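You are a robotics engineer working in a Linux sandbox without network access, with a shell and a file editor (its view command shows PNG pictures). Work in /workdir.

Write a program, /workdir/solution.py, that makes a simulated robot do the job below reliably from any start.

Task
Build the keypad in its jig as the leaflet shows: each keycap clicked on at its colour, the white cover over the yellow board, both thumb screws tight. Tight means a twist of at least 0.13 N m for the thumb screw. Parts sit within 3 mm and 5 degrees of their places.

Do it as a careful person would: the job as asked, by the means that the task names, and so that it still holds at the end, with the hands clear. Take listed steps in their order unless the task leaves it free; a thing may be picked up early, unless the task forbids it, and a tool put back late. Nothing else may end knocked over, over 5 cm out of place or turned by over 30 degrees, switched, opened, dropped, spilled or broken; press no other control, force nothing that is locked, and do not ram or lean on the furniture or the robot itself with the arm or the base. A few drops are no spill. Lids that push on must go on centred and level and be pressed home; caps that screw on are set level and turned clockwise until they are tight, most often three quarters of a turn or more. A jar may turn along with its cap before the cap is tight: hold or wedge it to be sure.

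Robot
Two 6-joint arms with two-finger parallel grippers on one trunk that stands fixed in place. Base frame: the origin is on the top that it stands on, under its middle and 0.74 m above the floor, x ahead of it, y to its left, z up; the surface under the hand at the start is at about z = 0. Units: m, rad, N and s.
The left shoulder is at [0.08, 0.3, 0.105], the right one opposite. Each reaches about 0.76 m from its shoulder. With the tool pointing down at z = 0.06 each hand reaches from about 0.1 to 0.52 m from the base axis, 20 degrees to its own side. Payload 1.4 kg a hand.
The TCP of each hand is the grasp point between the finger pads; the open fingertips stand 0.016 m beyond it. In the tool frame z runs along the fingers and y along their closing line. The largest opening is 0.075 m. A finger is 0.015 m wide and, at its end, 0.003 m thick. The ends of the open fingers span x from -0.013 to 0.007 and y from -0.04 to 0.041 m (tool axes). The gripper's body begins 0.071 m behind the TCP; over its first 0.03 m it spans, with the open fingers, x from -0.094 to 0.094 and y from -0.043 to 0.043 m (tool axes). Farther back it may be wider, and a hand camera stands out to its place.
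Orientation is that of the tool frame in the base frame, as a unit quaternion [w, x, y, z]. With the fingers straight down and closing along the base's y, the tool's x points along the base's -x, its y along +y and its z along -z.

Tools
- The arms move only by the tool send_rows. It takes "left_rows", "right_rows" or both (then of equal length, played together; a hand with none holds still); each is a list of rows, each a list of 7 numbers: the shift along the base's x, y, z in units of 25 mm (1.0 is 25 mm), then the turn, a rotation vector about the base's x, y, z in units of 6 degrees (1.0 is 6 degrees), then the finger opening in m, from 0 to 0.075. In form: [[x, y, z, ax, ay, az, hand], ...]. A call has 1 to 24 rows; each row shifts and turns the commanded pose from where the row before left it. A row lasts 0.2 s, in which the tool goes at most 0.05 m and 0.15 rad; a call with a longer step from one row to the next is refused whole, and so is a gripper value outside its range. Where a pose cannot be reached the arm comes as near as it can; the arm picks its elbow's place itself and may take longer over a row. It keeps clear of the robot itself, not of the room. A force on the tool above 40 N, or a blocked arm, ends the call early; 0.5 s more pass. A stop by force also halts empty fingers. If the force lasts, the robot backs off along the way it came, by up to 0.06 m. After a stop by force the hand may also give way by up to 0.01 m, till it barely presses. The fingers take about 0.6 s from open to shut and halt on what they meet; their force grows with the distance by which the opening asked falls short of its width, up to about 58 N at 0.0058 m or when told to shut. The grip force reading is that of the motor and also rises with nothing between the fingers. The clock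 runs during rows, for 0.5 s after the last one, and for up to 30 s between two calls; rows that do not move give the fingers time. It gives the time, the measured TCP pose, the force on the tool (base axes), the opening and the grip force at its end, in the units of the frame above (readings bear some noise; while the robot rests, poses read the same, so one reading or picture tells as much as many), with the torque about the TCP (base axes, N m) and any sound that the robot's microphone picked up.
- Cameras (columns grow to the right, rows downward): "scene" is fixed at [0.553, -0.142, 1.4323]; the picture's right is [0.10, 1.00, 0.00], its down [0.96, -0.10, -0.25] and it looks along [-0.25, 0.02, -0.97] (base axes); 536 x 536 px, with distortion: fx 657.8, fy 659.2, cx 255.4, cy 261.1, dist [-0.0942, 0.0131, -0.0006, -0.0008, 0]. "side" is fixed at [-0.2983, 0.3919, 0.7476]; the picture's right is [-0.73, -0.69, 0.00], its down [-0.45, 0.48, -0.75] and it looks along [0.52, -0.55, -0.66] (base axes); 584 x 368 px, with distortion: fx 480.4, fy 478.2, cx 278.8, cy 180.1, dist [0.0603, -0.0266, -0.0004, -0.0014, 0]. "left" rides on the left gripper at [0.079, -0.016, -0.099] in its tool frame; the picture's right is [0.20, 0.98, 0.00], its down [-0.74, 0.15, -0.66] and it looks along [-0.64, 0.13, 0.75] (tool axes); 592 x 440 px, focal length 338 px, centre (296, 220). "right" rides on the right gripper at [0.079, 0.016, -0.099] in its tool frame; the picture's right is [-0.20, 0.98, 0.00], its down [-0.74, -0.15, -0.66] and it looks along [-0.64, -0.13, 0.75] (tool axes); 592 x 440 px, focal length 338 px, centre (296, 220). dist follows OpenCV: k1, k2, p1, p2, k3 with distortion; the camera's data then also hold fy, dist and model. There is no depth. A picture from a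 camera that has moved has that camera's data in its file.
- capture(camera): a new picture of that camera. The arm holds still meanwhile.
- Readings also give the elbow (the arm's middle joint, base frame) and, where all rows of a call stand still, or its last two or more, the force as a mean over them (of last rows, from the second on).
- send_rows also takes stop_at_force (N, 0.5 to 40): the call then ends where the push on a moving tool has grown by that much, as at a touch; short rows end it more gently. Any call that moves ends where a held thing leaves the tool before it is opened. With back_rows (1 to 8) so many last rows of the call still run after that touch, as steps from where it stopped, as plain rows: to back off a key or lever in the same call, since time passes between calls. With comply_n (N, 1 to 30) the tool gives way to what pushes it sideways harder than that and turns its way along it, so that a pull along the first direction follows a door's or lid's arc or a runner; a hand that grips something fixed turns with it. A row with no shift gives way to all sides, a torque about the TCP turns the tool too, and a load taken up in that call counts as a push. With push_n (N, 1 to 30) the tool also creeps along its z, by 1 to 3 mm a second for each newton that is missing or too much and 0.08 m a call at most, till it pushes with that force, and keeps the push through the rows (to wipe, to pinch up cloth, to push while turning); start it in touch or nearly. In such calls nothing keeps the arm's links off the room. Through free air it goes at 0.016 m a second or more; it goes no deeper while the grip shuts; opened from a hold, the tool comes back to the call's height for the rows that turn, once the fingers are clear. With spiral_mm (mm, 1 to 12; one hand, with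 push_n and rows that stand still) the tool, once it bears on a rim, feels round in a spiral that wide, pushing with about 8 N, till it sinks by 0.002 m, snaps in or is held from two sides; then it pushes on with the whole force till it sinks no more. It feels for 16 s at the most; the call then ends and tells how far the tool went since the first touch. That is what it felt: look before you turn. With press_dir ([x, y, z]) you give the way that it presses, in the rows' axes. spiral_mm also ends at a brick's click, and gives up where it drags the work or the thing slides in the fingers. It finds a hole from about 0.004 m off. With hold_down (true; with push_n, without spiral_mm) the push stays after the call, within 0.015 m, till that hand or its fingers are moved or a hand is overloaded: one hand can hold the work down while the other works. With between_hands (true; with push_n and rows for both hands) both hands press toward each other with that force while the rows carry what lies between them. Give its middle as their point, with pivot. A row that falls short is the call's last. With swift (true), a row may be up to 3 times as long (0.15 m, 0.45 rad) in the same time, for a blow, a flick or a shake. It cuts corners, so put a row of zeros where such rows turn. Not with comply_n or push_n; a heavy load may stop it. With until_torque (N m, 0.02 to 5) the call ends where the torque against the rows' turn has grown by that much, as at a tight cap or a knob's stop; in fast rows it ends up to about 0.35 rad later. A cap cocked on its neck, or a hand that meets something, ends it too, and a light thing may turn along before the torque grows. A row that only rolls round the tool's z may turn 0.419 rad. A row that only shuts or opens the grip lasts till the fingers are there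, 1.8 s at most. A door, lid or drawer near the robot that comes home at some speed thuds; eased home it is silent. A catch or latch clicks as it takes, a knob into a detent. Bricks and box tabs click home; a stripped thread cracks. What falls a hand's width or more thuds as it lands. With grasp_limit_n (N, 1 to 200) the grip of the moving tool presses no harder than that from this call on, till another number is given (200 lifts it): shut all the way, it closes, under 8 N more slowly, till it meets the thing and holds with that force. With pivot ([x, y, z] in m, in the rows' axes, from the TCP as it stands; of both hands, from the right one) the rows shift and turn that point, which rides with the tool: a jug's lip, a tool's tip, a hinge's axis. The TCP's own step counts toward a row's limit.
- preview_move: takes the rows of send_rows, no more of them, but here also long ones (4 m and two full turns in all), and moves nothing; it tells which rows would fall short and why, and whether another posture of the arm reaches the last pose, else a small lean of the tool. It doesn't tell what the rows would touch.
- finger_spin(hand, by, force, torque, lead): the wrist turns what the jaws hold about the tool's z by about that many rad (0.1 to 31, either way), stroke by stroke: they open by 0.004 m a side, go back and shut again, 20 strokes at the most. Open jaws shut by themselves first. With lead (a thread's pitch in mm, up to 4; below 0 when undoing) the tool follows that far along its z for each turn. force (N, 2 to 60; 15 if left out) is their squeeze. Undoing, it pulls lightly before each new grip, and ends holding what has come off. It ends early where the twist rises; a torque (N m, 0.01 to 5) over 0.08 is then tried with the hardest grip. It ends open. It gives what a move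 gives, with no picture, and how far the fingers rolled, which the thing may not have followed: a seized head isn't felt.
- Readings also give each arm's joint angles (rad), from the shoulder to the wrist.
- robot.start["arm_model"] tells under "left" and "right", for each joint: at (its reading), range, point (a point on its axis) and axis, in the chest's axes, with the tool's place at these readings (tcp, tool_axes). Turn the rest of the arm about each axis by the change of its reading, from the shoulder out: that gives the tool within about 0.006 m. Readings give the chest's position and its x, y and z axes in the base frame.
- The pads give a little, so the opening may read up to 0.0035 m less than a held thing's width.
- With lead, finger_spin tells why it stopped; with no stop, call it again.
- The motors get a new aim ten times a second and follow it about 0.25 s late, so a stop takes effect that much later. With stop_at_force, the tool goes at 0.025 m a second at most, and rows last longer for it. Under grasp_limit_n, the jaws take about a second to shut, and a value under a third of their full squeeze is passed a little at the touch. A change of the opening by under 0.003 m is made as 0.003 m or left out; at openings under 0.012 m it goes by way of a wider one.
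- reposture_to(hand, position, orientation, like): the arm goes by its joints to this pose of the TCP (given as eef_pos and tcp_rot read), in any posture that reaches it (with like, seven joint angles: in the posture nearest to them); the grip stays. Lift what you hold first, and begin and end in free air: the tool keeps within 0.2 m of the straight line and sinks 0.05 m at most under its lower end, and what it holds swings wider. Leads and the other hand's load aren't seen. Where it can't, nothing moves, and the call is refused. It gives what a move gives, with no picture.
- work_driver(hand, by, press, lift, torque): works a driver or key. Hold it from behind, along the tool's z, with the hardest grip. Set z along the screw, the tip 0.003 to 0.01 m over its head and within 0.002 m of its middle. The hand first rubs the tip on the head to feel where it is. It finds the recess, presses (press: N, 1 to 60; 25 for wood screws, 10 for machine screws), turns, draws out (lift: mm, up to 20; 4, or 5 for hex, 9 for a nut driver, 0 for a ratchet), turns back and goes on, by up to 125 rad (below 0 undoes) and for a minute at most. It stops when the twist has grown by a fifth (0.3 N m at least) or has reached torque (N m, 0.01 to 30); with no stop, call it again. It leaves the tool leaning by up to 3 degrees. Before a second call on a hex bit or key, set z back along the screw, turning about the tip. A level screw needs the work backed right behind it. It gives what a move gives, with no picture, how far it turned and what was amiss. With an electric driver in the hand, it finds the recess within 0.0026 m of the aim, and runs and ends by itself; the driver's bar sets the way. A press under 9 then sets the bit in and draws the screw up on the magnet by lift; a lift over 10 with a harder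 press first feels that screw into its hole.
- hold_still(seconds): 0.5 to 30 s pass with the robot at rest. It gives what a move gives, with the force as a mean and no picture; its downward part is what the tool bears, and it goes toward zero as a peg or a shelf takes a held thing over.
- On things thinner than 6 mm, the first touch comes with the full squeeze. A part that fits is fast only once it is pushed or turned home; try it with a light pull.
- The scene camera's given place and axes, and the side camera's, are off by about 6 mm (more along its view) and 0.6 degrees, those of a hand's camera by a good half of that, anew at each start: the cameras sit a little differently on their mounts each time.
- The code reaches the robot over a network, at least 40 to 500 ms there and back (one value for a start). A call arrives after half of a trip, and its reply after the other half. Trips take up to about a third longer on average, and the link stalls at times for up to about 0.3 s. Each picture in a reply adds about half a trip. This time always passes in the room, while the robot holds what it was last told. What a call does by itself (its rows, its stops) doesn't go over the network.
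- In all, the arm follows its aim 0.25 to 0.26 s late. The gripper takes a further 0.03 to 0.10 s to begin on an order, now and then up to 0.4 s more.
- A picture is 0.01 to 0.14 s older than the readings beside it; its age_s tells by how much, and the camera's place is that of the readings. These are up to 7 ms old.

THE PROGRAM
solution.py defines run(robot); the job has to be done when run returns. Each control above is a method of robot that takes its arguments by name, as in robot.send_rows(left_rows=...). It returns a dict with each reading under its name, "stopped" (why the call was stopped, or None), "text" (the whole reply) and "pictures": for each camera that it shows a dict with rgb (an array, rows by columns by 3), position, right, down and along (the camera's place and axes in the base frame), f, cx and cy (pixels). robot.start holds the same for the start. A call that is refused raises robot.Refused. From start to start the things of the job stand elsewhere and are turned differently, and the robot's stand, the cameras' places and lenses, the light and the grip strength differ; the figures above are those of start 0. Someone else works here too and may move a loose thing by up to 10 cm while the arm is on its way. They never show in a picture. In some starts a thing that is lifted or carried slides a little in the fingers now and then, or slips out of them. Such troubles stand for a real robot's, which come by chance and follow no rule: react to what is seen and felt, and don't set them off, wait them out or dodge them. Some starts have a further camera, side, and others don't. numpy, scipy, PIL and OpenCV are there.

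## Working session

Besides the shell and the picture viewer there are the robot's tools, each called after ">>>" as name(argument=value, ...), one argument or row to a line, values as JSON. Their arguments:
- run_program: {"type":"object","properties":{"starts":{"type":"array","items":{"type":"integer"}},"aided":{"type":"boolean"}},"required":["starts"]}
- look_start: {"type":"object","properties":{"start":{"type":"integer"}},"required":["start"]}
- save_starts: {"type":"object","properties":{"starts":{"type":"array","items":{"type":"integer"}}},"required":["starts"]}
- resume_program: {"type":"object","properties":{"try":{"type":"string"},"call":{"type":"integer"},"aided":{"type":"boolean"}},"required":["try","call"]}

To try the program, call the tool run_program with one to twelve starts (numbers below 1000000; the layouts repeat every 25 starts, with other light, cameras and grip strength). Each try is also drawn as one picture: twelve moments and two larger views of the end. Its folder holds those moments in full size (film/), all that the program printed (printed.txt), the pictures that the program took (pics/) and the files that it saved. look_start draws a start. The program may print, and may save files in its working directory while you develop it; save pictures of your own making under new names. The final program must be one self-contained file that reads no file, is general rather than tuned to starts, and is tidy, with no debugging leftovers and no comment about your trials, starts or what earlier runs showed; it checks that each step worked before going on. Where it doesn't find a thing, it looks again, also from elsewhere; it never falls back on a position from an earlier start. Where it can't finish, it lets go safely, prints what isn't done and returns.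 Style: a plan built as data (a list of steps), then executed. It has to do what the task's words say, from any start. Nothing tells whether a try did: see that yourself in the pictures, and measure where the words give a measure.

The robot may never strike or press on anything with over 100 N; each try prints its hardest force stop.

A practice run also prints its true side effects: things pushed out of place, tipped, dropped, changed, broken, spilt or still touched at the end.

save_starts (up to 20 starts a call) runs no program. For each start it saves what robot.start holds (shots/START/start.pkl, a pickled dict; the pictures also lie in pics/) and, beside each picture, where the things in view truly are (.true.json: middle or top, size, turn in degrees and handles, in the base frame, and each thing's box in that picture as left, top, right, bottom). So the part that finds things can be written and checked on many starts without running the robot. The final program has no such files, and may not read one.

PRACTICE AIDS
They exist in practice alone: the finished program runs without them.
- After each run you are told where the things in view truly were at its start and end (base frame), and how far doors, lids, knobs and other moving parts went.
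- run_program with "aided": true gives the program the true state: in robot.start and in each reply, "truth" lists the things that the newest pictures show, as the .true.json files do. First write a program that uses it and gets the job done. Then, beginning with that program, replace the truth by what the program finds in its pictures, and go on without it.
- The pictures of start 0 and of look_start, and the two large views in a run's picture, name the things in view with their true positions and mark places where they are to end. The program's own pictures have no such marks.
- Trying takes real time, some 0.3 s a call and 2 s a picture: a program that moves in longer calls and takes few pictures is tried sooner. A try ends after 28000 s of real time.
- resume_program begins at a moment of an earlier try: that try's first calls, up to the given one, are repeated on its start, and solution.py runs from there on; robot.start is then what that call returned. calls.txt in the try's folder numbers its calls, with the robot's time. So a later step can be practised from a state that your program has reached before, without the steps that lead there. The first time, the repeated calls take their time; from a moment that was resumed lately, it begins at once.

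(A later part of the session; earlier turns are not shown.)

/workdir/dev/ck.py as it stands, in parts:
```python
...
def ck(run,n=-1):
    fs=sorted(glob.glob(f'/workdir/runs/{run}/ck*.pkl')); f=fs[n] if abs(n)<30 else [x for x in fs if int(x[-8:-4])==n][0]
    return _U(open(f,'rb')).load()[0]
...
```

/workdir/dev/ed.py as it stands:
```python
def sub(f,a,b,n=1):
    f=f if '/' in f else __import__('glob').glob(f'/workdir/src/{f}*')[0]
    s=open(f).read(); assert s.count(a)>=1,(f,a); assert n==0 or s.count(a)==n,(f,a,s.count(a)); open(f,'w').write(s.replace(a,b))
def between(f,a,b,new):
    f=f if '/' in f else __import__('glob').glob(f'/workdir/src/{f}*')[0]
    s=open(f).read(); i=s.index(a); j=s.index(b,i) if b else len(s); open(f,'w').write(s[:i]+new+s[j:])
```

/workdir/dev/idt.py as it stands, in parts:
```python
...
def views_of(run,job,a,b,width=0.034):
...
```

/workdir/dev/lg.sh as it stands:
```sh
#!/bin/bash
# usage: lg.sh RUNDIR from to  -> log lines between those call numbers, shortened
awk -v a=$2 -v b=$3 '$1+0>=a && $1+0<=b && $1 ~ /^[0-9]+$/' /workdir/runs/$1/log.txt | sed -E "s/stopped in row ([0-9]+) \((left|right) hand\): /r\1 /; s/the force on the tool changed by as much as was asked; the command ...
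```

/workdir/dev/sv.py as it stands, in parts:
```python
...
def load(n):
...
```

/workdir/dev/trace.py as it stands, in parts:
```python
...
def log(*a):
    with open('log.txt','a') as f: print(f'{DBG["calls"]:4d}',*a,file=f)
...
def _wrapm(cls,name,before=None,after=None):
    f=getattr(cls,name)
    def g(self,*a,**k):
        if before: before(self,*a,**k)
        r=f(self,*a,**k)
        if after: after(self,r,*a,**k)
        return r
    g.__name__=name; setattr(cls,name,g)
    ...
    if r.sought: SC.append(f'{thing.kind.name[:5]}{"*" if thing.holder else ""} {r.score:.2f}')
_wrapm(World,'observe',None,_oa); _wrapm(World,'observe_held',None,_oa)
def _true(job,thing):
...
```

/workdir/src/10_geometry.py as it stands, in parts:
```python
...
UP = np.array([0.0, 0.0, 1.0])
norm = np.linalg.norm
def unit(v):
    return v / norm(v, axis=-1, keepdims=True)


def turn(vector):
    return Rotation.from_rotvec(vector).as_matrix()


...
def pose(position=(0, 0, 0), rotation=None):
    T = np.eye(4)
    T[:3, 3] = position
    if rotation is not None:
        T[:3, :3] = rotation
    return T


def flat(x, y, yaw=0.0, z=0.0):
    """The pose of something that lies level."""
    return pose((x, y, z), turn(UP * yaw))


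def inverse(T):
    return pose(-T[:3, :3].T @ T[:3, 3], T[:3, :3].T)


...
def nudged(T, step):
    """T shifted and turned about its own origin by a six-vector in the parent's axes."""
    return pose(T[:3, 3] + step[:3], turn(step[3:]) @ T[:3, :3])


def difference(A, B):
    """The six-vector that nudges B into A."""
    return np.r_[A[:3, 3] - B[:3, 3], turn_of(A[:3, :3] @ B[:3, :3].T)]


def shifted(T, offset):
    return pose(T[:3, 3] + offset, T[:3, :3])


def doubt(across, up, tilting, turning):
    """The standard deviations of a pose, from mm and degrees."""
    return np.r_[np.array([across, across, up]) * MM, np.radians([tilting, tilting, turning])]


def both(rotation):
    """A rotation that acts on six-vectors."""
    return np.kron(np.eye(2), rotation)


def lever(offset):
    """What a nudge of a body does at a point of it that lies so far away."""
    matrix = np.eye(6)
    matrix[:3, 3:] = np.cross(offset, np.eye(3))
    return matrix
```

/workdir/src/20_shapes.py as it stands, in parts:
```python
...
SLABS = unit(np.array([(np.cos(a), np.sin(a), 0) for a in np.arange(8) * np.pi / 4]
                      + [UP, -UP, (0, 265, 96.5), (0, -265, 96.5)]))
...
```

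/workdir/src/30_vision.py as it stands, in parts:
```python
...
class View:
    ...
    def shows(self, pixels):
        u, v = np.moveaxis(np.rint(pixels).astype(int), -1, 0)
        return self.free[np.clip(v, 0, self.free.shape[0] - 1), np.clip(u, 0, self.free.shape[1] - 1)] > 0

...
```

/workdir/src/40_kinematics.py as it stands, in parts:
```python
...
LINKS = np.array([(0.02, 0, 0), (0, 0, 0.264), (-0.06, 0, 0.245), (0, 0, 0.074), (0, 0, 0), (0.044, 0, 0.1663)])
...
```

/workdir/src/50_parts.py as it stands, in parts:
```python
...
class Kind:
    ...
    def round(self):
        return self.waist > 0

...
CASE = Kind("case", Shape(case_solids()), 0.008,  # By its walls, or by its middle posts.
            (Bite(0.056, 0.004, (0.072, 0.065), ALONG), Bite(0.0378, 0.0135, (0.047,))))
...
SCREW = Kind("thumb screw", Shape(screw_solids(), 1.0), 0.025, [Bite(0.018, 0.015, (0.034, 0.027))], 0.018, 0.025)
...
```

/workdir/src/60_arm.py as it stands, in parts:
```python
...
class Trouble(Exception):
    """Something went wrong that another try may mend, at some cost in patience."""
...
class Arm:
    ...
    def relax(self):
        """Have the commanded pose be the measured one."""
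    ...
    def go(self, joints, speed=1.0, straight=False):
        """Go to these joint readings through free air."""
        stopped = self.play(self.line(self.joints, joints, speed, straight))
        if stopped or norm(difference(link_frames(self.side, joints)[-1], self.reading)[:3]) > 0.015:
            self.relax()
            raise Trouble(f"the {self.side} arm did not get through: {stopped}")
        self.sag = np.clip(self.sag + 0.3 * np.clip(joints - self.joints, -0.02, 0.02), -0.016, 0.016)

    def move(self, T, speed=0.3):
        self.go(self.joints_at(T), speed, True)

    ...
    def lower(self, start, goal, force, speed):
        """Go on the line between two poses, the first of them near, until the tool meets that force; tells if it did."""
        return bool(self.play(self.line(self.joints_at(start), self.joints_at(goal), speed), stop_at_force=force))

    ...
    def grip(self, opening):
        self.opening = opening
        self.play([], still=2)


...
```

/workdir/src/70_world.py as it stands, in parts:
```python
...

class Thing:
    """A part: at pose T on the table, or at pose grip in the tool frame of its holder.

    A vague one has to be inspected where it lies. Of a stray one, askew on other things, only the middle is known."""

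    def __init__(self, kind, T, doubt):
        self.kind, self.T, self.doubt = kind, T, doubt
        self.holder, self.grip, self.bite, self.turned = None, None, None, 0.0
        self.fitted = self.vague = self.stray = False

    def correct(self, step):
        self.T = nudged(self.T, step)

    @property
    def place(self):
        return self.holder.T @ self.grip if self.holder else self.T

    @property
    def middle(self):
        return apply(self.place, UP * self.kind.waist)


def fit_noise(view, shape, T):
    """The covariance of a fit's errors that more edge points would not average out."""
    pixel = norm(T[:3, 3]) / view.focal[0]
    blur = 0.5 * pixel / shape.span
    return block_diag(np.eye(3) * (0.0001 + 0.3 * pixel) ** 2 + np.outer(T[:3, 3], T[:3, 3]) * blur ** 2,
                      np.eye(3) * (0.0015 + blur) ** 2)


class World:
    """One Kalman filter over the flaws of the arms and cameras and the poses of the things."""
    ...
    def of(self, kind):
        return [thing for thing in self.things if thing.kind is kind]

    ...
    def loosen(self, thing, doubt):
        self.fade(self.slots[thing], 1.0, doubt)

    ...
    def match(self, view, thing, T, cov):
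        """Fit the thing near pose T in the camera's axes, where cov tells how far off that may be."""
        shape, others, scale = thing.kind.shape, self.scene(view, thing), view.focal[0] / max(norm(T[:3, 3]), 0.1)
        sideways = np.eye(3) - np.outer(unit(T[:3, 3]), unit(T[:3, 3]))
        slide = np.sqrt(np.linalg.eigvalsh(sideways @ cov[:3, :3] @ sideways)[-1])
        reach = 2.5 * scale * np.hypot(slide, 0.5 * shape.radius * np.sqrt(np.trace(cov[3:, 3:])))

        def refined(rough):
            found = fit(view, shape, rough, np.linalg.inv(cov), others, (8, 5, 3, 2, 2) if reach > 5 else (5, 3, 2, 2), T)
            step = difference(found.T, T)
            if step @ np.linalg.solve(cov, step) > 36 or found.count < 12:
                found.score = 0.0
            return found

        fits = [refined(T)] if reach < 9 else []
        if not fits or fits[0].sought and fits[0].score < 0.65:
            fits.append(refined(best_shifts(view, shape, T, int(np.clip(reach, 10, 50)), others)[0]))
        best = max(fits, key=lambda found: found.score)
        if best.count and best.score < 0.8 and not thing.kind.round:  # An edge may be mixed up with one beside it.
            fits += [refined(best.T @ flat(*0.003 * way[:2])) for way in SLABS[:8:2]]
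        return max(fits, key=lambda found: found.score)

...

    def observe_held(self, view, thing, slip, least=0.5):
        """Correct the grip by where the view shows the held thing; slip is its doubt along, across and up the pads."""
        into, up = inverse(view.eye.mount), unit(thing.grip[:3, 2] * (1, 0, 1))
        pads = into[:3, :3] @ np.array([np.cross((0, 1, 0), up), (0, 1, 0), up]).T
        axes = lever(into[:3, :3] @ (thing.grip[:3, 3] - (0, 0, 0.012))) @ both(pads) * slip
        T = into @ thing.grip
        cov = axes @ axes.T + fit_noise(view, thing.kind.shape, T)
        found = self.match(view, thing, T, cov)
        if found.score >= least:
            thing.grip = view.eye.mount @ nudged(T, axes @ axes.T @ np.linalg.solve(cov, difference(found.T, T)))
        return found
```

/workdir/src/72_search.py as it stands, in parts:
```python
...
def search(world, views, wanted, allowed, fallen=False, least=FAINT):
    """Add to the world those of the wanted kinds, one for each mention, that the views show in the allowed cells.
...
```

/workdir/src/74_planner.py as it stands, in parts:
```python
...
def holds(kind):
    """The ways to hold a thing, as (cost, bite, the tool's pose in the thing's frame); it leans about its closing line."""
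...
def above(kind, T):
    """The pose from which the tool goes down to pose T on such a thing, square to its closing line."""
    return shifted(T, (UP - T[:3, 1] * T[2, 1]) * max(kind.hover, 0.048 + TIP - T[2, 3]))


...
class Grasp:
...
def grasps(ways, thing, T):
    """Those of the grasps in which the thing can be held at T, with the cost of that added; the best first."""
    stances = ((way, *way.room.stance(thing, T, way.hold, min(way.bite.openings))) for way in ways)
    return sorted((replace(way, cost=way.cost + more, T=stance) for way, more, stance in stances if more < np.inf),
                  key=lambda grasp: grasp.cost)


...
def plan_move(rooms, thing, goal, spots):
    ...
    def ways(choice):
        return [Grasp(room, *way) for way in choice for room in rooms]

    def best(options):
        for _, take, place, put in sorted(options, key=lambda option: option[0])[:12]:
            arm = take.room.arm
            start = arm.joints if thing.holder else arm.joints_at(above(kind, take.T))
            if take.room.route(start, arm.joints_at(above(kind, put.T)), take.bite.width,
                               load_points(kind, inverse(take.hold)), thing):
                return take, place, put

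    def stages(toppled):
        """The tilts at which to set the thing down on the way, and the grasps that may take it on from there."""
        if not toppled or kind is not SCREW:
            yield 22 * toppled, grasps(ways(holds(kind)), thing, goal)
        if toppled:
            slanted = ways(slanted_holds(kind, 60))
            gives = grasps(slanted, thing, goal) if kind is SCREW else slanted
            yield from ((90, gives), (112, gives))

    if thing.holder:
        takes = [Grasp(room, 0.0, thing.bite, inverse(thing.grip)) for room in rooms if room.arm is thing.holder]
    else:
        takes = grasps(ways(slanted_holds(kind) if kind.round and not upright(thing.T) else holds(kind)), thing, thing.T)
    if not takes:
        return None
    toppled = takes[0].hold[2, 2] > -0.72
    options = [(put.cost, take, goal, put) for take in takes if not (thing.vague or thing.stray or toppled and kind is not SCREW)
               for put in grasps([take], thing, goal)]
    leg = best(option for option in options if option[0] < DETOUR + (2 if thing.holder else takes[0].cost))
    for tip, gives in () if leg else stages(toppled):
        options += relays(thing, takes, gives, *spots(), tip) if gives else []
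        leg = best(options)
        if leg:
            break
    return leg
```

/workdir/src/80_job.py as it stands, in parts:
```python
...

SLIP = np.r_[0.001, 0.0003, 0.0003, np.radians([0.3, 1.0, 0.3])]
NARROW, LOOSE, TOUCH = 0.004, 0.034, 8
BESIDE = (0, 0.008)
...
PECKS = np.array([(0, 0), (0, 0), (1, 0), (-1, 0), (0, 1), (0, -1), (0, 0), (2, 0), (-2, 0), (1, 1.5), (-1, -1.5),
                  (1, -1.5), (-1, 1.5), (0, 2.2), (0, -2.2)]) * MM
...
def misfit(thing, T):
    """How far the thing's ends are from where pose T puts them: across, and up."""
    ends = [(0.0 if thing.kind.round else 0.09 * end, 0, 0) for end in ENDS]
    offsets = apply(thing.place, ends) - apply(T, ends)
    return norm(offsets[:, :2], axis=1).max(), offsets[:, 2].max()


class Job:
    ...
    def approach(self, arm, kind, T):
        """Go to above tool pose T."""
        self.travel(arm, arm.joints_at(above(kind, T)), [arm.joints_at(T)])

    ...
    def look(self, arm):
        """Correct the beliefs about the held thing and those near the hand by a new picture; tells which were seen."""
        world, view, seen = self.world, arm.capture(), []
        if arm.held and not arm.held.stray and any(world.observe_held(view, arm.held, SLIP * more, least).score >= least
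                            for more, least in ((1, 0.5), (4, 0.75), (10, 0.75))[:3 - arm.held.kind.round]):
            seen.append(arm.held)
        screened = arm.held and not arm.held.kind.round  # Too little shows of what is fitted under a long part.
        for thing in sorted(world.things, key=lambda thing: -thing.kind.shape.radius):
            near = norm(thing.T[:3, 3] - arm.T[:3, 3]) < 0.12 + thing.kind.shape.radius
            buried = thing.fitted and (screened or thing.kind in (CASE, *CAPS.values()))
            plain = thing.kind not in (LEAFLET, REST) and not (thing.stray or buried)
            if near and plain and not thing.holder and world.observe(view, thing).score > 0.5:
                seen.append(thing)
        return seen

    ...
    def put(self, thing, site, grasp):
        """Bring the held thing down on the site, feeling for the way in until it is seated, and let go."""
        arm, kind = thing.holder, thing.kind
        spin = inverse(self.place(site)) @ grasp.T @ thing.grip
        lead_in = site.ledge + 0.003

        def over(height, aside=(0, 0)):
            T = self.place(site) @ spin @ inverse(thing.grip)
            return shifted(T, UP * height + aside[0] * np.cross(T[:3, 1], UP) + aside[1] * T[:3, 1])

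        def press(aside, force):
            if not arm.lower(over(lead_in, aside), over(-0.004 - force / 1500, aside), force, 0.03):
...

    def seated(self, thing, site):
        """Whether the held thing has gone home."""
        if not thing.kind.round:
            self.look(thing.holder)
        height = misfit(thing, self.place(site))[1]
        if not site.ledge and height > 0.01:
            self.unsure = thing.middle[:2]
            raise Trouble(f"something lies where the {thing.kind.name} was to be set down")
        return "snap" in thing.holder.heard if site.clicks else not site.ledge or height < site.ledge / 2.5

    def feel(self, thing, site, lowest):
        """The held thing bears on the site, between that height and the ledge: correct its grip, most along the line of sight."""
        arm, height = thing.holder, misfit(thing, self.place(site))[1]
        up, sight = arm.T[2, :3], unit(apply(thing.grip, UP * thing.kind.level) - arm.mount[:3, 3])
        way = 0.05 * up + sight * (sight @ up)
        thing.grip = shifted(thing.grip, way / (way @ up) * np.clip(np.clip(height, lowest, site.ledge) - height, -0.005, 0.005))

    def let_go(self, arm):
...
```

```bash
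cd /workdir/dev; cat > h1.py <<'E'
exec(open('/workdir/dev/idt.py').read().split("KINDS=")[0])
run='043_start321'; job=ck(run,1); w=job.world
case=w.of(CASE)[0]; arm=job.arms[0]
hold=next(holds(CASE))[2]
for c in (31,34,36,38,40,42,45,47,50):
    v=views_of(run,job,c-1,c,0.0554)[0]
    case.holder=arm; arm.held=case; out=[]
    for more in (1,4,10):
        g0=inverse(hold); case.grip=shifted(g0,(0,0,-0.0016))
        f=w.observe_held(v,case,SLIP*more,0.1); d=difference(case.grip,g0)
        out.append(f'{f.score:.2f}({d[0]*1e3:.1f},{d[2]*1e3:.1f},{np.degrees(d[4]):.1f})')
    print(c,*out)
E
python3 h1.py; cd ..; dev/lg.sh 043_start321 70 116 150 | grep "look\|SEAT" | tail -8; sed -n 1,182p src/30_vision.py
```

```text
31 0.82(-0.1,-1.5,0.2) 0.82(-0.1,-1.5,0.2) 0.82(-0.0,-1.6,0.2)
34 0.52(1.4,-1.2,2.8) 0.73(1.8,1.0,1.8) 0.73(1.2,1.5,1.8)
36 0.54(1.2,-1.4,3.0) 0.68(2.0,0.9,1.8) 0.69(1.8,1.8,1.5)
38 0.49(1.6,-1.4,3.8) 0.70(2.1,4.6,0.7) 0.73(1.5,5.3,0.7)
40 0.48(1.6,-1.4,4.1) 0.66(2.1,1.1,2.9) 0.71(0.5,5.4,1.1)
42 0.48(1.6,-1.3,4.0) 0.71(2.1,4.6,1.0) 0.73(1.3,5.3,1.0)
45 0.25(0.8,-1.5,2.1) 0.74(1.0,4.4,3.2) 0.78(0.1,5.2,3.1)
47 0.33(0.2,-1.5,1.8) 0.77(0.8,4.5,3.3) 0.80(0.0,5.3,3.2)
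50 0.37(0.4,-1.5,2.2) 0.79(0.6,4.5,3.5) 0.81(0.1,5.2,3.4)
 99 look case* 0.70 jig 0.90 off [ 0.2 0.3 11.3][-0.3 0.1 0.1]
 102 look case* 0.69 jig 0.89 off [ 1.6 -0.2 6.6][ 0.5 0.1 -0. ]
 104 look case* 0.70 jig 0.85 off [ 1.1 -0.3 10.6][ 0.3 -0.2 0.1]
 107 look case* 0.70 jig 0.88 off [ 0.4 -2.4 2.2][-0.8 -0.4 0.1]
 109 look case* 0.68 jig 0.90 off [ 0.3 1.5 10.2][ 0. -0.1 0.2]
 112 look case* 0.70 jig 0.88 off [ 0.2 -2. 2.1][-0.7 -0.3 0.2]
 112 SEATED case 0.008
 115 look jig 0.97 case 0.77 off [-0.5 -1.7 0.6][-0.1 -0.1 -0.1]
# ---------------------------------------------------------------- pictures

OPPONENT = np.array([[0.17, 0.22, 0.11], [0.8, -0.8, 0.0], [0.35, 0.35, -0.7]])


def tone(rgb):
    """Brightness and two hues; differences of it do not depend on the light's strength or cast."""
    return np.log(rgb + 14.0) @ OPPONENT.T


def likeness(seen, expected):
    return 2 * (seen * expected).sum(-1) / ((seen ** 2).sum(-1) + (expected ** 2).sum(-1) + 1e-9)


class View:
    """A picture with its lens and its camera's pose."""

    def __init__(self, picture):
        self.rgb = np.ascontiguousarray(picture["rgb"], np.uint8)
        axes = np.array([picture["right"], picture["down"], picture["along"]], float).T
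        self.T = pose(picture["position"], Rotation.from_matrix(axes).as_matrix())
        self.focal = np.array([picture["f"], picture.get("fy", picture["f"])])
        self.centre = np.array([picture["cx"], picture["cy"]]) - 0.5
        self.dist = np.array(picture.get("dist", np.zeros(5)), float)
        self.free = np.zeros(self.rgb.shape[:2], np.uint8)
        self.free[3:-3, 3:-3] = 1

    def pixels(self, points):
        """Where points, given in the camera's axes, show."""
        xy = np.clip(points[..., :2] / np.maximum(points[..., 2:], 1e-3), -9, 9)
        if self.dist.any():
            k1, k2, p1, p2, k3 = self.dist
            x, y, r2 = xy[..., 0], xy[..., 1], np.minimum((xy ** 2).sum(-1), 2.5)
            gain = 1 + r2 * (k1 + r2 * (k2 + r2 * k3))
            xy = np.stack([x * gain + 2 * p1 * x * y + p2 * (r2 + 2 * x * x),
                           y * gain + p1 * (r2 + 2 * y * y) + 2 * p2 * x * y], -1)
        return xy * self.focal + self.centre

    def shows(self, pixels):
        u, v = np.moveaxis(np.rint(pixels).astype(int), -1, 0)
        return self.free[np.clip(v, 0, self.free.shape[0] - 1), np.clip(u, 0, self.free.shape[1] - 1)] > 0

    def sample(self, pixels):
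        grid = pixels.reshape(len(pixels), -1, 2).astype(np.float32)
        colours = cv2.remap(self.rgb, grid, None, cv2.INTER_LINEAR, borderMode=cv2.BORDER_REPLICATE)
        return np.float32(colours).reshape(pixels.shape[:-1] + (3,))

    def tones(self):
        return cv2.transform(cv2.log(np.float32(cv2.GaussianBlur(self.rgb, (0, 0), 1.1)) + 14), OPPONENT)

    def hide(self, points):
        """Leave out the part of the picture that these points, in the camera's axes, span."""
        if (points[:, 2] > 0).any():
            outline = cv2.convexHull(self.pixels(points).round().astype(np.int32))
            cv2.fillConvexPoly(self.free, outline, 0)
            cv2.polylines(self.free, [outline], True, 0, 6)


def render(view, scene, rays, palettes=PALETTES[:1]):
    """Depth and the possible tones along rays, in a scene of (shape, pose in the camera's axes) on the table."""
    depth, facing, paint = np.full(len(rays), np.inf), np.ones(len(rays)), np.full(len(rays), MATERIAL["wood"])
    behind, mirror = paint.copy(), np.zeros(len(rays), bool)
    for shape, T in scene:
        near = np.flatnonzero(norm(np.cross(rays, T[:3, 3]), axis=1) <= shape.radius)
        if len(near):
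            far, material, normal = shape.cast(inverse(T)[:3, 3], rays[near] @ T[:3, :3])
            first = far < depth[near]
            near = near[first]
            depth[near], paint[near], facing[near] = far[first], material[first], normal[first] @ (view.T @ T)[2, :3]
            # Metal that doesn't face up mirrors what lies behind it, or else the table.
            mirror = (paint == MATERIAL["metal"]) & (facing < 0.22)
            behind = np.where(mirror, behind, paint)
    paints = (behind, np.where(mirror, MATERIAL["wood"], paint))[:1 + mirror.any()]
    light = np.where(mirror, 0.85, 0.62 + 0.38 * facing.clip(0))
    return depth, tone(np.concatenate([palettes[:, each] for each in paints]) * light[:, None])


class Outline:
    """The edges that a shape at a pose (in the camera's axes) should show, with their changes of colour."""

    def __init__(self, view, shape, T, others=(), gap=1.5, most=600):
        self.view, eye = view, inverse(T)[:3, 3]
        facing = ((eye - shape.points)[:, None] * shape.normals).sum(-1) > 0
        seen = apply(T, shape.points)
        index = np.flatnonzero(((facing[:, 0] != facing[:, 1]) | (facing.all(1) & shape.sharp))
                               & (seen[:, 2] > 0.02) & view.shows(view.pixels(seen)))
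        index = index[np.random.default_rng(0).permutation(len(index))[:3 * most]]
        rays, far = unit(seen[index]), norm(seen[index], axis=1)
        across = np.cross(rays, shape.tangents[index] @ T[:3, :3].T)
        side = across / (norm(across, axis=1, keepdims=True) + 1e-9) * gap / view.focal[0]
        depth, tones = render(view, [*others, (shape, T)], np.vstack([rays, unit(rays + side), unit(rays - side)]),
                              shape.palettes)
        (own, *beside), (_, one, other) = np.split(depth, 3), np.split(tones, 3, axis=1)
        keep = np.flatnonzero((own > far - 0.0004) & (np.minimum(*beside) > far - 0.012)
                              & (norm(one - other, axis=2)[0] > 0.12) & (norm(across, axis=1) > 0.25))[:most]
        self.changes = (one - other)[:, keep, None]
        self.strength = norm(self.changes[0, :, 0], axis=1)
        self.points, self.tangents = shape.points[index[keep]], shape.tangents[index[keep]]
        self.side = (side * far[:, None])[keep] @ T[:3, :3]

    def project(self, T):
        """The pixels of the edge points and the normals of the edges there."""
        at, ahead, beside = (self.view.pixels(apply(T, self.points + d)) for d in (0, self.tangents * 1e-4, self.side))
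        normal = unit((ahead - at)[:, ::-1] * [1, -1] + 1e-12)
        return at, normal * np.sign(((beside - at) * normal).sum(1))[:, None]

    def search(self, T, reach):
        """For each point: how far along its normal the picture has such an edge, and how alike that is."""
        at, normal = self.project(T)
        steps, rows = np.arange(-reach - 2, reach + 3), np.arange(len(at))
        line = at[:, None] + steps[:, None] * normal[:, None]
        along = (normal[:, ::-1] * [1, -1])[:, None]
        profile = sum(self.view.sample(line + k * along) for k in (-0.8, 0.8)) / 2
        ahead, behind = (profile[:, 3:-1] + profile[:, 4:]) / 2, (profile[:, 1:-3] + profile[:, :-4]) / 2
        alike = likeness(tone(ahead) - tone(behind), self.changes)
        weights = (self.changes @ OPPONENT) / ((ahead + behind) / 2 + 14)
        slope = profile[:, 2:] - profile[:, :-2]
        before, here, after = ((s * weights).sum(-1) for s in (slope[:, :-2], slope[:, 1:-1], slope[:, 2:]))
        alike *= (here >= before) & (here > after) & (here > 0) & self.view.shows(line[:, 2:-2])
        best = (alike.max(0) * np.exp(-0.5 * (steps[2:-2] / reach) ** 2)).argmax(1)
        chosen = alike[:, rows, best].argmax(0), rows, best
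        alike, before, here, after = alike[chosen], before[chosen], here[chosen], after[chosen]
        offset = steps[2:-2][best] + np.clip(0.5 * (before - after) / np.minimum(before - 2 * here + after, -1e-9), -1, 1)
        return at, normal, offset, np.where(alike > 0.3, alike, 0)

    def gradient(self, T, normal):
        """How a nudge of the pose moves each point along its normal, in pixels."""
        points = apply(T, self.points)
        pull = normal * self.view.focal / points[:, 2:]
        pull = np.c_[pull, -(pull * points[:, :2]).sum(1) / points[:, 2]]
        return np.c_[pull, np.cross(points - T[:3, 3], pull)]


@dataclass
class Fit:
    T: np.ndarray
    information: np.ndarray
    score: float = 0.0
    count: int = 0
    sought: int = 0


def fit(view, shape, T, prior, others=(), reaches=(8, 5, 3, 2, 2), expected=None):
    """Refine a shape's pose in the camera's axes; the score is the share of its edges that are found."""
    expected = T if expected is None else expected
    for n, reach in enumerate(reaches):
        if n in (0, len(reaches) - 2):
            outline = Outline(view, shape, T, others)
        if len(outline.points) < 8:
            return Fit(T, np.zeros((6, 6)))
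        _, normal, offset, alike = outline.search(T, reach)
        J, step = outline.gradient(T, normal), np.zeros(6)
        trust = alike * np.minimum(outline.strength / 0.5, 1) * min(1.0, 150 / len(alike)) / 0.6 ** 2
        for scale in (reach / 1.5, reach / 2.5, reach / 3.5, reach / 3.5):
            weight = trust / (1 + ((offset - J @ step) / scale) ** 2) ** 2
            information = J.T @ (J * weight[:, None])
            step = np.linalg.solve(information + prior, J.T @ (weight * offset) + prior @ difference(expected, T))
        T = nudged(T, step)
    found = (alike > 0) & (abs(offset - J @ step) < 1.0)
    strength = np.minimum(outline.strength, 0.6)
    return Fit(T, information, float(strength @ found / strength.sum()), int(found.sum()), len(found))


def best_shifts(view, shape, T, reach, others=()):
    """Slide the shape's outline over the picture: the pose where it matches best, and how well."""
    outline = Outline(view, shape, T, others, gap=2.0, most=160)
    if len(outline.points) < 8:
        return T, 0.0
    tones, (at, normal) = view.tones(), outline.project(T)
    steps = np.arange(-reach, reach + 1, 2.0)
    shifts = np.stack(np.meshgrid(steps, steps), -1).reshape(-1, 2)
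    grid = (at[:, None] + shifts).astype(np.float32)
    one, other = (cv2.remap(tones, grid + np.float32(k * normal[:, None]), None, cv2.INTER_LINEAR,
                            borderMode=cv2.BORDER_REPLICATE) for k in (2.5, -2.5))
    alike = likeness(one - other, np.float32(outline.changes)).max(0).clip(0) ** 2
    score = np.where(view.shows(grid), alike, 0.1).mean(0)
    best = (score * (1 - 0.15 * (shifts ** 2).sum(1) / reach ** 2)).argmax()
    middle = apply(T, outline.points).mean(0)
    goal = middle + np.r_[shifts[best] / view.focal * middle[2], 0]
    return pose(rotation=turn(np.cross(unit(middle), unit(goal)))) @ T, float(score[best])
```

```bash
cd /workdir/dev; grep -n "SLABS" ../src/20_shapes.py | head -3; cat > _e.py <<'E'
from ed import *
between('70','    def observe_held',None,'''    def observe_held(self, view, thing):
        """Correct the grip by where the view shows the held thing, which may have slid; tells whether it shows."""
        into, up = inverse(view.eye.mount), unit(thing.grip[:3, 2] * (1, 0, 1))
        pads = into[:3, :3] @ np.array([np.cross((0, 1, 0), up), (0, 1, 0), up]).T
        T, axes = into @ thing.grip, lever(into[:3, :3] @ (thing.grip[:3, 3] - (0, 0, 0.012))) @ both(pads) * SLIP
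        slides, trials = ((1, 0), (4, 0.25)) if thing.kind.round else ((1, 0), (4, 0.04), (10, 0.06)), []
        for times, handicap in slides:
            spread = times ** 2 * axes @ axes.T
            cov = spread + fit_noise(view, thing.kind.shape, T)
            found = self.match(view, thing, T, cov)
            trials.append((found.score - handicap, spread @ np.linalg.solve(cov, difference(found.T, T))))
            if found.score >= (0.5 if thing.kind.round else 0.78):
                break
        score, step = max(trials, key=lambda trial: trial[0])
        if score >= 0.5:
            thing.grip = view.eye.mount @ nudged(T, step)
        return score >= 0.5
''')
sub('70','''            fits += [refined(best.T @ flat(*0.003 * way[:2])) for way in SLABS[:8:2]]
''','''            fits += [refined(best.T @ pose(0.003 * way)) for way in (*SLABS[:8:2], -1.5 * UP)]
''')
sub('70','''class Thing:''','''SLIP = np.r_[0.001, 0.0003, 0.0003, np.radians([0.3, 1.0, 0.3])]  # Along, across and up the pads, between two looks.


class Thing:''')
sub('80','''SLIP = np.r_[0.001, 0.0003, 0.0003, np.radians([0.3, 1.0, 0.3])]
''','')
sub('80','''        if arm.held and not arm.held.stray and any(world.observe_held(view, arm.held, SLIP * more, least).score >= least
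                            for more, least in ((1, 0.5), (4, 0.75), (10, 0.75))[:3 - arm.held.kind.round]):
''','''        if arm.held and not arm.held.stray and world.observe_held(view, arm.held):
''')
E
python3 _e.py; cat > h1.py <<'E'
exec(open('/workdir/dev/idt.py').read().split("KINDS=")[0])
run='043_start321'; job=ck(run,1); w=job.world
case=w.of(CASE)[0]; arm=job.arms[0]
hold=next(holds(CASE))[2]; g0=inverse(hold); case.grip=shifted(g0,(0,0,-0.0016))
m=World.match
def mm(s,*a):
    f=m(s,*a); out.append(f'{f.score:.2f}'); return f
World.match=mm
for c in (31,34,36,38,40,42,45,47,50):
    v=views_of(run,job,c-1,c,0.0554)[0]
    case.holder=arm; arm.held=case; out=[]; t0=time.time()
    f=w.observe_held(v,case); d=difference(case.grip,g0)
    print(c,f,*out,d[:3]*1e3,np.degrees(d[3:]),round(time.time()-t0,1))
E
python3 h1.py
```

```text
14:SLABS = unit(np.array([(np.cos(a), np.sin(a), 0) for a in np.arange(8) * np.pi / 4]
40:        self.bounds = np.array([(corners * MM @ SLABS.T).max(0) for corners, _ in solids if np.ptp(corners[:, 2]) > 0.3])
69:        reach = points @ SLABS.T
31 True 0.82 [-0.09 -0.14 -1.54] [ 0.04  0.2  -0.04] 0.0
34 True 0.49 0.78 [ 2.25 -0.34  4.64] [ 0.31 -0.41 -0.17] 0.4
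36 True 0.79 [ 2.28 -0.33  4.86] [ 0.24 -0.43 -0.17] 0.2
38 True 0.73 0.74 0.74 [ 2.38 -0.33  4.94] [ 0.26  0.53 -0.17] 0.6
40 True 0.71 0.71 0.71 [ 2.34 -0.27  5.08] [ 0.22  0.77 -0.15] 0.6
42 True 0.75 0.73 0.73 [ 2.4  -0.29  5.11] [ 0.2   0.81 -0.15] 0.6
45 True 0.72 0.77 0.77 [ 0.06 -0.24  5.33] [ 0.39  3.09 -0.13] 0.7
47 True 0.81 [ 0.01 -0.23  5.36] [ 0.39  3.18 -0.14] 0.0
50 True 0.82 [-0.01 -0.24  5.36] [ 0.4   3.37 -0.14] 0.0
```

```bash
cd /workdir/dev; cat > an8.py <<'E'
import re,glob,sys,numpy as np,collections
S=collections.defaultdict(list)
for f in sorted(glob.glob('/workdir/runs/04[03]*/log.txt')+glob.glob('/workdir/runs/035*/log.txt')):
    if '317' in f or '040_start224' in f: continue
    cur=None
    for l in open(f):
        m=re.search(r' put (?:\w+ )?(keycap|case|board|cover|screw) .*\] (0\.00[1-9]\d*) cost',l)
        if m: cur=m[1]; continue
        if ' put ' in l or ' pick ' in l or 'STEP' in l: cur=None
        if cur and ' look ' in l:
            for b in ('jig','board','cover'):
                m=re.search(b+r' (\d\.\d\d)',l)
                if b=={'keycap':'board','screw':'cover'}.get(cur,'jig'): S[cur,b].append((float(m[1]) if m else -1,f.split('/')[-2][1:]+':'+l.split()[0]))
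for k in S:
    v=sorted(S[k]); print(k,len(v),v[:6],'p5',v[len(v)//20][0])
E
python3 an8.py
```

```text
('case', 'jig') 205 [(0.64, '40_start215:34'), (0.7, '35_start156:42'), (0.7, '35_start164:35'), (0.75, '35_start165:34'), (0.75, '40_start215:36'), (0.75, '40_start215:41')] p5 0.8
('board', 'jig') 327 [(0.66, '43_start224:58'), (0.77, '35_start162:53'), (0.78, '35_start169:63'), (0.8, '35_start164:61'), (0.8, '40_start212:63'), (0.8, '40_start220:58')] p5 0.83
('keycap', 'board') 640 [(0.65, '35_start101:769'), (0.7, '43_start305:255'), (0.71, '35_start161:190'), (0.72, '43_start222:291'), (0.72, '43_start305:257'), (0.72, '43_start310:283')] p5 0.76
('cover', 'jig') 164 [(0.72, '40_start223:315'), (0.73, '35_start169:328'), (0.74, '43_start309:361'), (0.76, '35_start164:351'), (0.77, '43_start222:343'), (0.78, '43_start321:451')] p5 0.79
('screw', 'cover') 158 [(0.67, '35_start161:323'), (0.7, '35_start161:328'), (0.7, '40_start211:324'), (0.75, '40_start211:319'), (0.75, '40_start220:347'), (0.78, '40_start220:349')] p5 0.8
```

```bash
cd /workdir/dev; cat > _e.py <<'E'
from ed import *
between('80','''        arm, kind = thing.holder, thing.kind
        spin =''','''    def seated''','''        arm, kind, base = thing.holder, thing.kind, self.world.of(site.base)[0]
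        spin = inverse(self.place(site)) @ grasp.T @ thing.grip
        lead_in = site.ledge + 0.003

        def over(height, aside=(0, 0)):
            T = self.place(site) @ spin @ inverse(thing.grip)
            return shifted(T, UP * height + aside[0] * np.cross(T[:3, 1], UP) + aside[1] * T[:3, 1])

        def line_up(height, tolerance):
            """Hover at that height over the site; tells whether the thing is seen to be about in line with it."""
            for _ in range(3):
                arm.move(over(height), 0.2)
                self.world.loosen(base, doubt(0.1, 0, 0, 0.03) * base.fitted)
                off = misfit(thing, self.place(site))[0] if base in self.look(arm) or not kind.round else np.inf
                if off < tolerance:
                    break
            return off < 0.005

        def press(aside, force):
            if not arm.lower(over(lead_in, aside), over(-0.004 - force / 1500, aside), force, 0.03):
                arm.relax()

        self.approach(arm, kind, grasp.T)
        self.look(arm)
        arm.heard, grip, in_line = "", thing.grip, False
        if kind is SCREW and site.ledge:  # Its depth is all that tells that it is in, so first touch down beside the hole.
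            arm.move(over(lead_in, BESIDE), 0.2)
            press(BESIDE, TOUCH)
            self.feel(thing, site, site.ledge)
        for n, aside in enumerate(PECKS):
            if site.ledge:
                if not (in_line or kind.round):  # A long part has to be in line before it is level with what stands on the base.
                    line_up(kind.hover - 0.01, 0.0025)
                in_line = line_up(lead_in, 0.002)
                if not in_line:
                    continue
            else:
                arm.move(over(0.008), 0.2)
            press(aside, site.force + 8 * (site.clicks and n > 0))
            if self.seated(thing, site):
                return self.let_go(arm)
            if kind.round:
                self.feel(thing, site, 0.0015)
        thing.vague, thing.grip = True, grip if kind.round else thing.grip
        arm.move(above(kind, arm.T), 0.2)
        raise Trouble(f"the {kind.name} does not go home")

''')
sub('80','''                off = misfit(thing, self.place(site))[0] if base in self.look(arm) or not kind.round else np.inf
''','''                seen = self.look(arm)
                off = misfit(thing, self.place(site))[0] if base in seen or not kind.round else np.inf
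''')
sub('60','''        self.sag = np.clip(self.sag + 0.3 * np.clip(joints - self.joints, -0.02, 0.02), -0.016, 0.016)
''','''        self.sag = capped(self.sag + 0.3 * capped(joints - self.joints, 0.02), 0.016)
''')
sub('10','''def turn(vector):''','''def capped(v, most):
    return v / max(1.0, abs(v).max() / most)


def turn(vector):''')
sub('74','''    def best(options):''','''    def finishing(found):
        """The grasps in which the thing can be pressed home; the wrist gives way where the tool leans far out from it."""
        firm = [way for way in found if kind is SCREW or norm((way.hold[:3, :3] @ LINKS[5])[:2]) < 0.105]
        return grasps(firm, thing, goal)

    def best(options):''')
sub('74','yield 22 * toppled, grasps(ways(holds(kind)), thing, goal)','yield 22 * toppled, finishing(ways(holds(kind)))')
sub('74','gives = grasps(slanted, thing, goal) if','gives = finishing(slanted) if')
sub('74','for put in grasps([take], thing, goal)]','for put in finishing([take])]')
sub('/workdir/dev/trace.py',"_wrapm(World,'observe',None,_oa); _wrapm(World,'observe_held',None,_oa)","_wrapm(World,'match',None,_oa)")
E
python3 _e.py; cat tp.py | head -50; (time python3 tp.py 1 17 18 10) 2>&1 | tail -8 | cut -c1-250
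```

```text
import sys,time; sys.path.insert(0,'/workdir/dev')
from maps import *
class FA(Arm):
    def __init__(s,side,err): s.side,s.error,s.held,s.refused=side,err,None,[]; s.joints=s.parked=joints_for(side,pose_of(side,(0,.19,.15,np.pi,0,0)))
def f(T): return f'({T[0,3]*1e3:.0f},{T[1,3]*1e3:.0f},{np.degrees(heading(T)):.0f})'
def g(gr,T):
    h=inverse(T)@gr.T; tip=apply(h,(0,0,TIP))
    return f'{gr.room.arm.side[0].upper()} c{gr.cost:.1f} l{np.degrees(np.arcsin(gr.T[2,0])):.0f} o{tip[0]*1e3:.0f}'
for n in [int(a) for a in sys.argv[1:] if a.isdigit()]:
    th,err,bare,table=pickle.load(open(f'/workdir/dev/worlds/{n+25}.pkl','rb'))
    arms=[FA(h,err[h]) for h in SIDES]; w=World([])
    for name,T in th: w.add(KINDS[name],T,doubt(1,1,1,1))
    if w.of(BOARD): w.add(REST,shifted(w.of(BOARD)[0].T,-UP*0.013),doubt(1,1,1,1))
    walls=np.vstack([table,[(-.25,.3),(-.25,-.3)]])
    bare=cv2.morphologyEx(np.uint8(bare),cv2.MORPH_CLOSE,np.ones((3,3)))>0
    for a,o in (arms,arms[::-1]):
        for sw in range(50,-1,-10):
            a.parked=a.joints=joints_for(a.side,pose_of(a.side,(np.radians(sw)*SIDES[a.side],.19,.15,np.pi,0,0)))
            if Room(w,a,o,walls).gaps(a.parked,0.03).min()>0.012: break
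    steps=[(CASE,JIG,flat(0,0,0,.008)),(BOARD,CASE,flat(0,0,0,.018))]+[(CAPS[c],BOARD,flat(x*MM,y*MM,0,.0056)) for c,x,y in KEYS]+[(COVER,CASE,flat(0,0,0,.012))]+[(SCREW,COVER,flat(.106*e,0,0,.0165)) for e in ENDS]
    done=set(); out=[]; t0=time.time(); holes=[w.of(COVER)[0]] if w.of(COVER) else []
    for kind,base,at in steps:
        if not w.of(base): out.append('NO '+base.name); continue
        goal=w.of(base)[0].T@at; loose=[t for t in w.of(kind) if t not in done]
        if not loose: out.append('NO '+kind.name); continue
        t=min(loose,key=lambda t:norm(t.T[:3,3]-goal[:3,3])); s=kind.name[:5]+':'
        def spots():
            return free_spots(w,t,table,bare)
        for leg in range(3):
            t1=time.time()
            try: take,place,put=plan_move([Room(w,a,o,walls) for a,o in (arms,arms[::-1])],t,goal,spots)
            except TypeError as e: s+=' FAIL'+f(t.T); break
            s+=f' {g(take,t.T)}>{put.cost:.1f}'+('' if place is goal else f(place))+(f' [{time.time()-t1:.0f}s]' if time.time()-t1>3 else ''); 
            if not kind.round or 1:
                m=np.zeros(bare.shape,np.uint8); cv2.fillConvexPoly(m,cv2.convexHull(np.int32((apply(t.T,kind.shape.corners)[:,1::-1]-CELLS[0,0,::-1])/CELL)),1); bare|=cv2.dilate(m,np.ones((15,15)))>0
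            t.T=place
            if place is goal: break
        t.T=goal; done.add(t); ('v' in sys.argv or 'FAIL' in s or (leg and not kind.round) or leg>1 or put.cost>4 or (leg and kind is SCREW)) and out.append(s.replace(' l0','').replace(' l-0','').replace(' o0','').replace(' o-0',''))
    J=Job.__new__(Job); J.world,J.arms,J.table,J.bulk=w,arms,table,walls
    for t in w.of(SCREW):
        try: a,P=J.stroke_range(t,shifted(t.T,-UP*.0015)); out.append(f'{a.side[0]}{len(P)}')
        except Trouble: out.append('NOSTROKE')
    print(n,f'{time.time()-t0:.0f}s',' | '.join(out),flush=True)
1 9s NO black keycap | l11 | r11
17 18s green: R c3.5 l20>5.6 [4s] | l11 | r11
18 14s r11 | r11
10 16s cover: L c0.3 l-10>0.3(190,-120,90) R c0.3 l10>1.1 | r11 | r11

real	0m57.935s
user	0m57.312s
sys	0m0.171s
```

```bash
cd /workdir; ls shots/16/pics; python3 - <<'E'
import json,glob
seen={}
for f in sorted(glob.glob('/workdir/shots/16/pics/*.true.json')):
    d=json.load(open(f)); d=d['things'] if isinstance(d,dict) else d
    for t in d: seen[(t['name'],tuple(t.get('centre',t.get('top',[]))))]=t
for k,t in seen.items(): print(k[0],k[1],t.get('size'),t.get('yaw'))
E
python3 -c "
import cv2,numpy as np,glob
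ims=[cv2.imread(f) for f in sorted(glob.glob('/workdir/shots/16/pics/*.png'))]
print([i.shape for i in ims])
H=640; ims=[cv2.resize(i,(int(i.shape[1]*H/i.shape[0]),H)) for i in ims if i.shape[0]!=440]
cv2.imwrite('/tmp/v.png',np.hstack(ims))"
```

```text
000_left.json
000_left.png
000_left.true.json
000_right.json
000_right.png
000_right.true.json
000_scene.json
000_scene.png
000_scene.true.json
000_side.json
000_side.png
000_side.true.json
grey keypad case (0.256, 0.095, 0.016) [0.257, 0.056, 0.031] 93.0
yellow keypad board (-0.094, -0.132, 0.019) [0.19, 0.046, 0.012] 80.0
white keypad cover (-0.343, 0.069, 0.011) [0.244, 0.056, 0.023] 40.0
red keycap (0.394, 0.182, 0.008) [0.015, 0.015, 0.016] 82.0
red keycap (0.175, 0.345, 0.008) [0.015, 0.015, 0.016] 87.0
green keycap (0.228, 0.292, 0.008) [0.015, 0.015, 0.016] 71.0
green keycap (0.328, 0.356, 0.008) [0.015, 0.015, 0.016] -127.0
blue keycap (0.375, 0.509, 0.008) [0.015, 0.015, 0.016] -5.0
blue keycap (0.188, 0.307, 0.008) [0.015, 0.015, 0.016] 159.0
orange keycap (0.287, 0.286, 0.008) [0.015, 0.015, 0.016] -35.0
orange keycap (0.382, 0.404, 0.008) [0.015, 0.015, 0.016] 166.0
black keycap (0.348, 0.25, 0.008) [0.015, 0.015, 0.016] -43.0
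black keycap (0.414, 0.363, 0.008) [0.015, 0.015, 0.016] -69.0
thumb screw (0.224, 0.418, 0.017) [0.018, 0.018, 0.026] 69.0
thumb screw (0.24, 0.459, 0.017) [0.018, 0.018, 0.026] 69.0
screw block (0.232, 0.439, 0.007) [0.09, 0.036, 0.014] 69.0
[(440, 592, 3), (440, 592, 3), (536, 536, 3), (368, 584, 3)]
```

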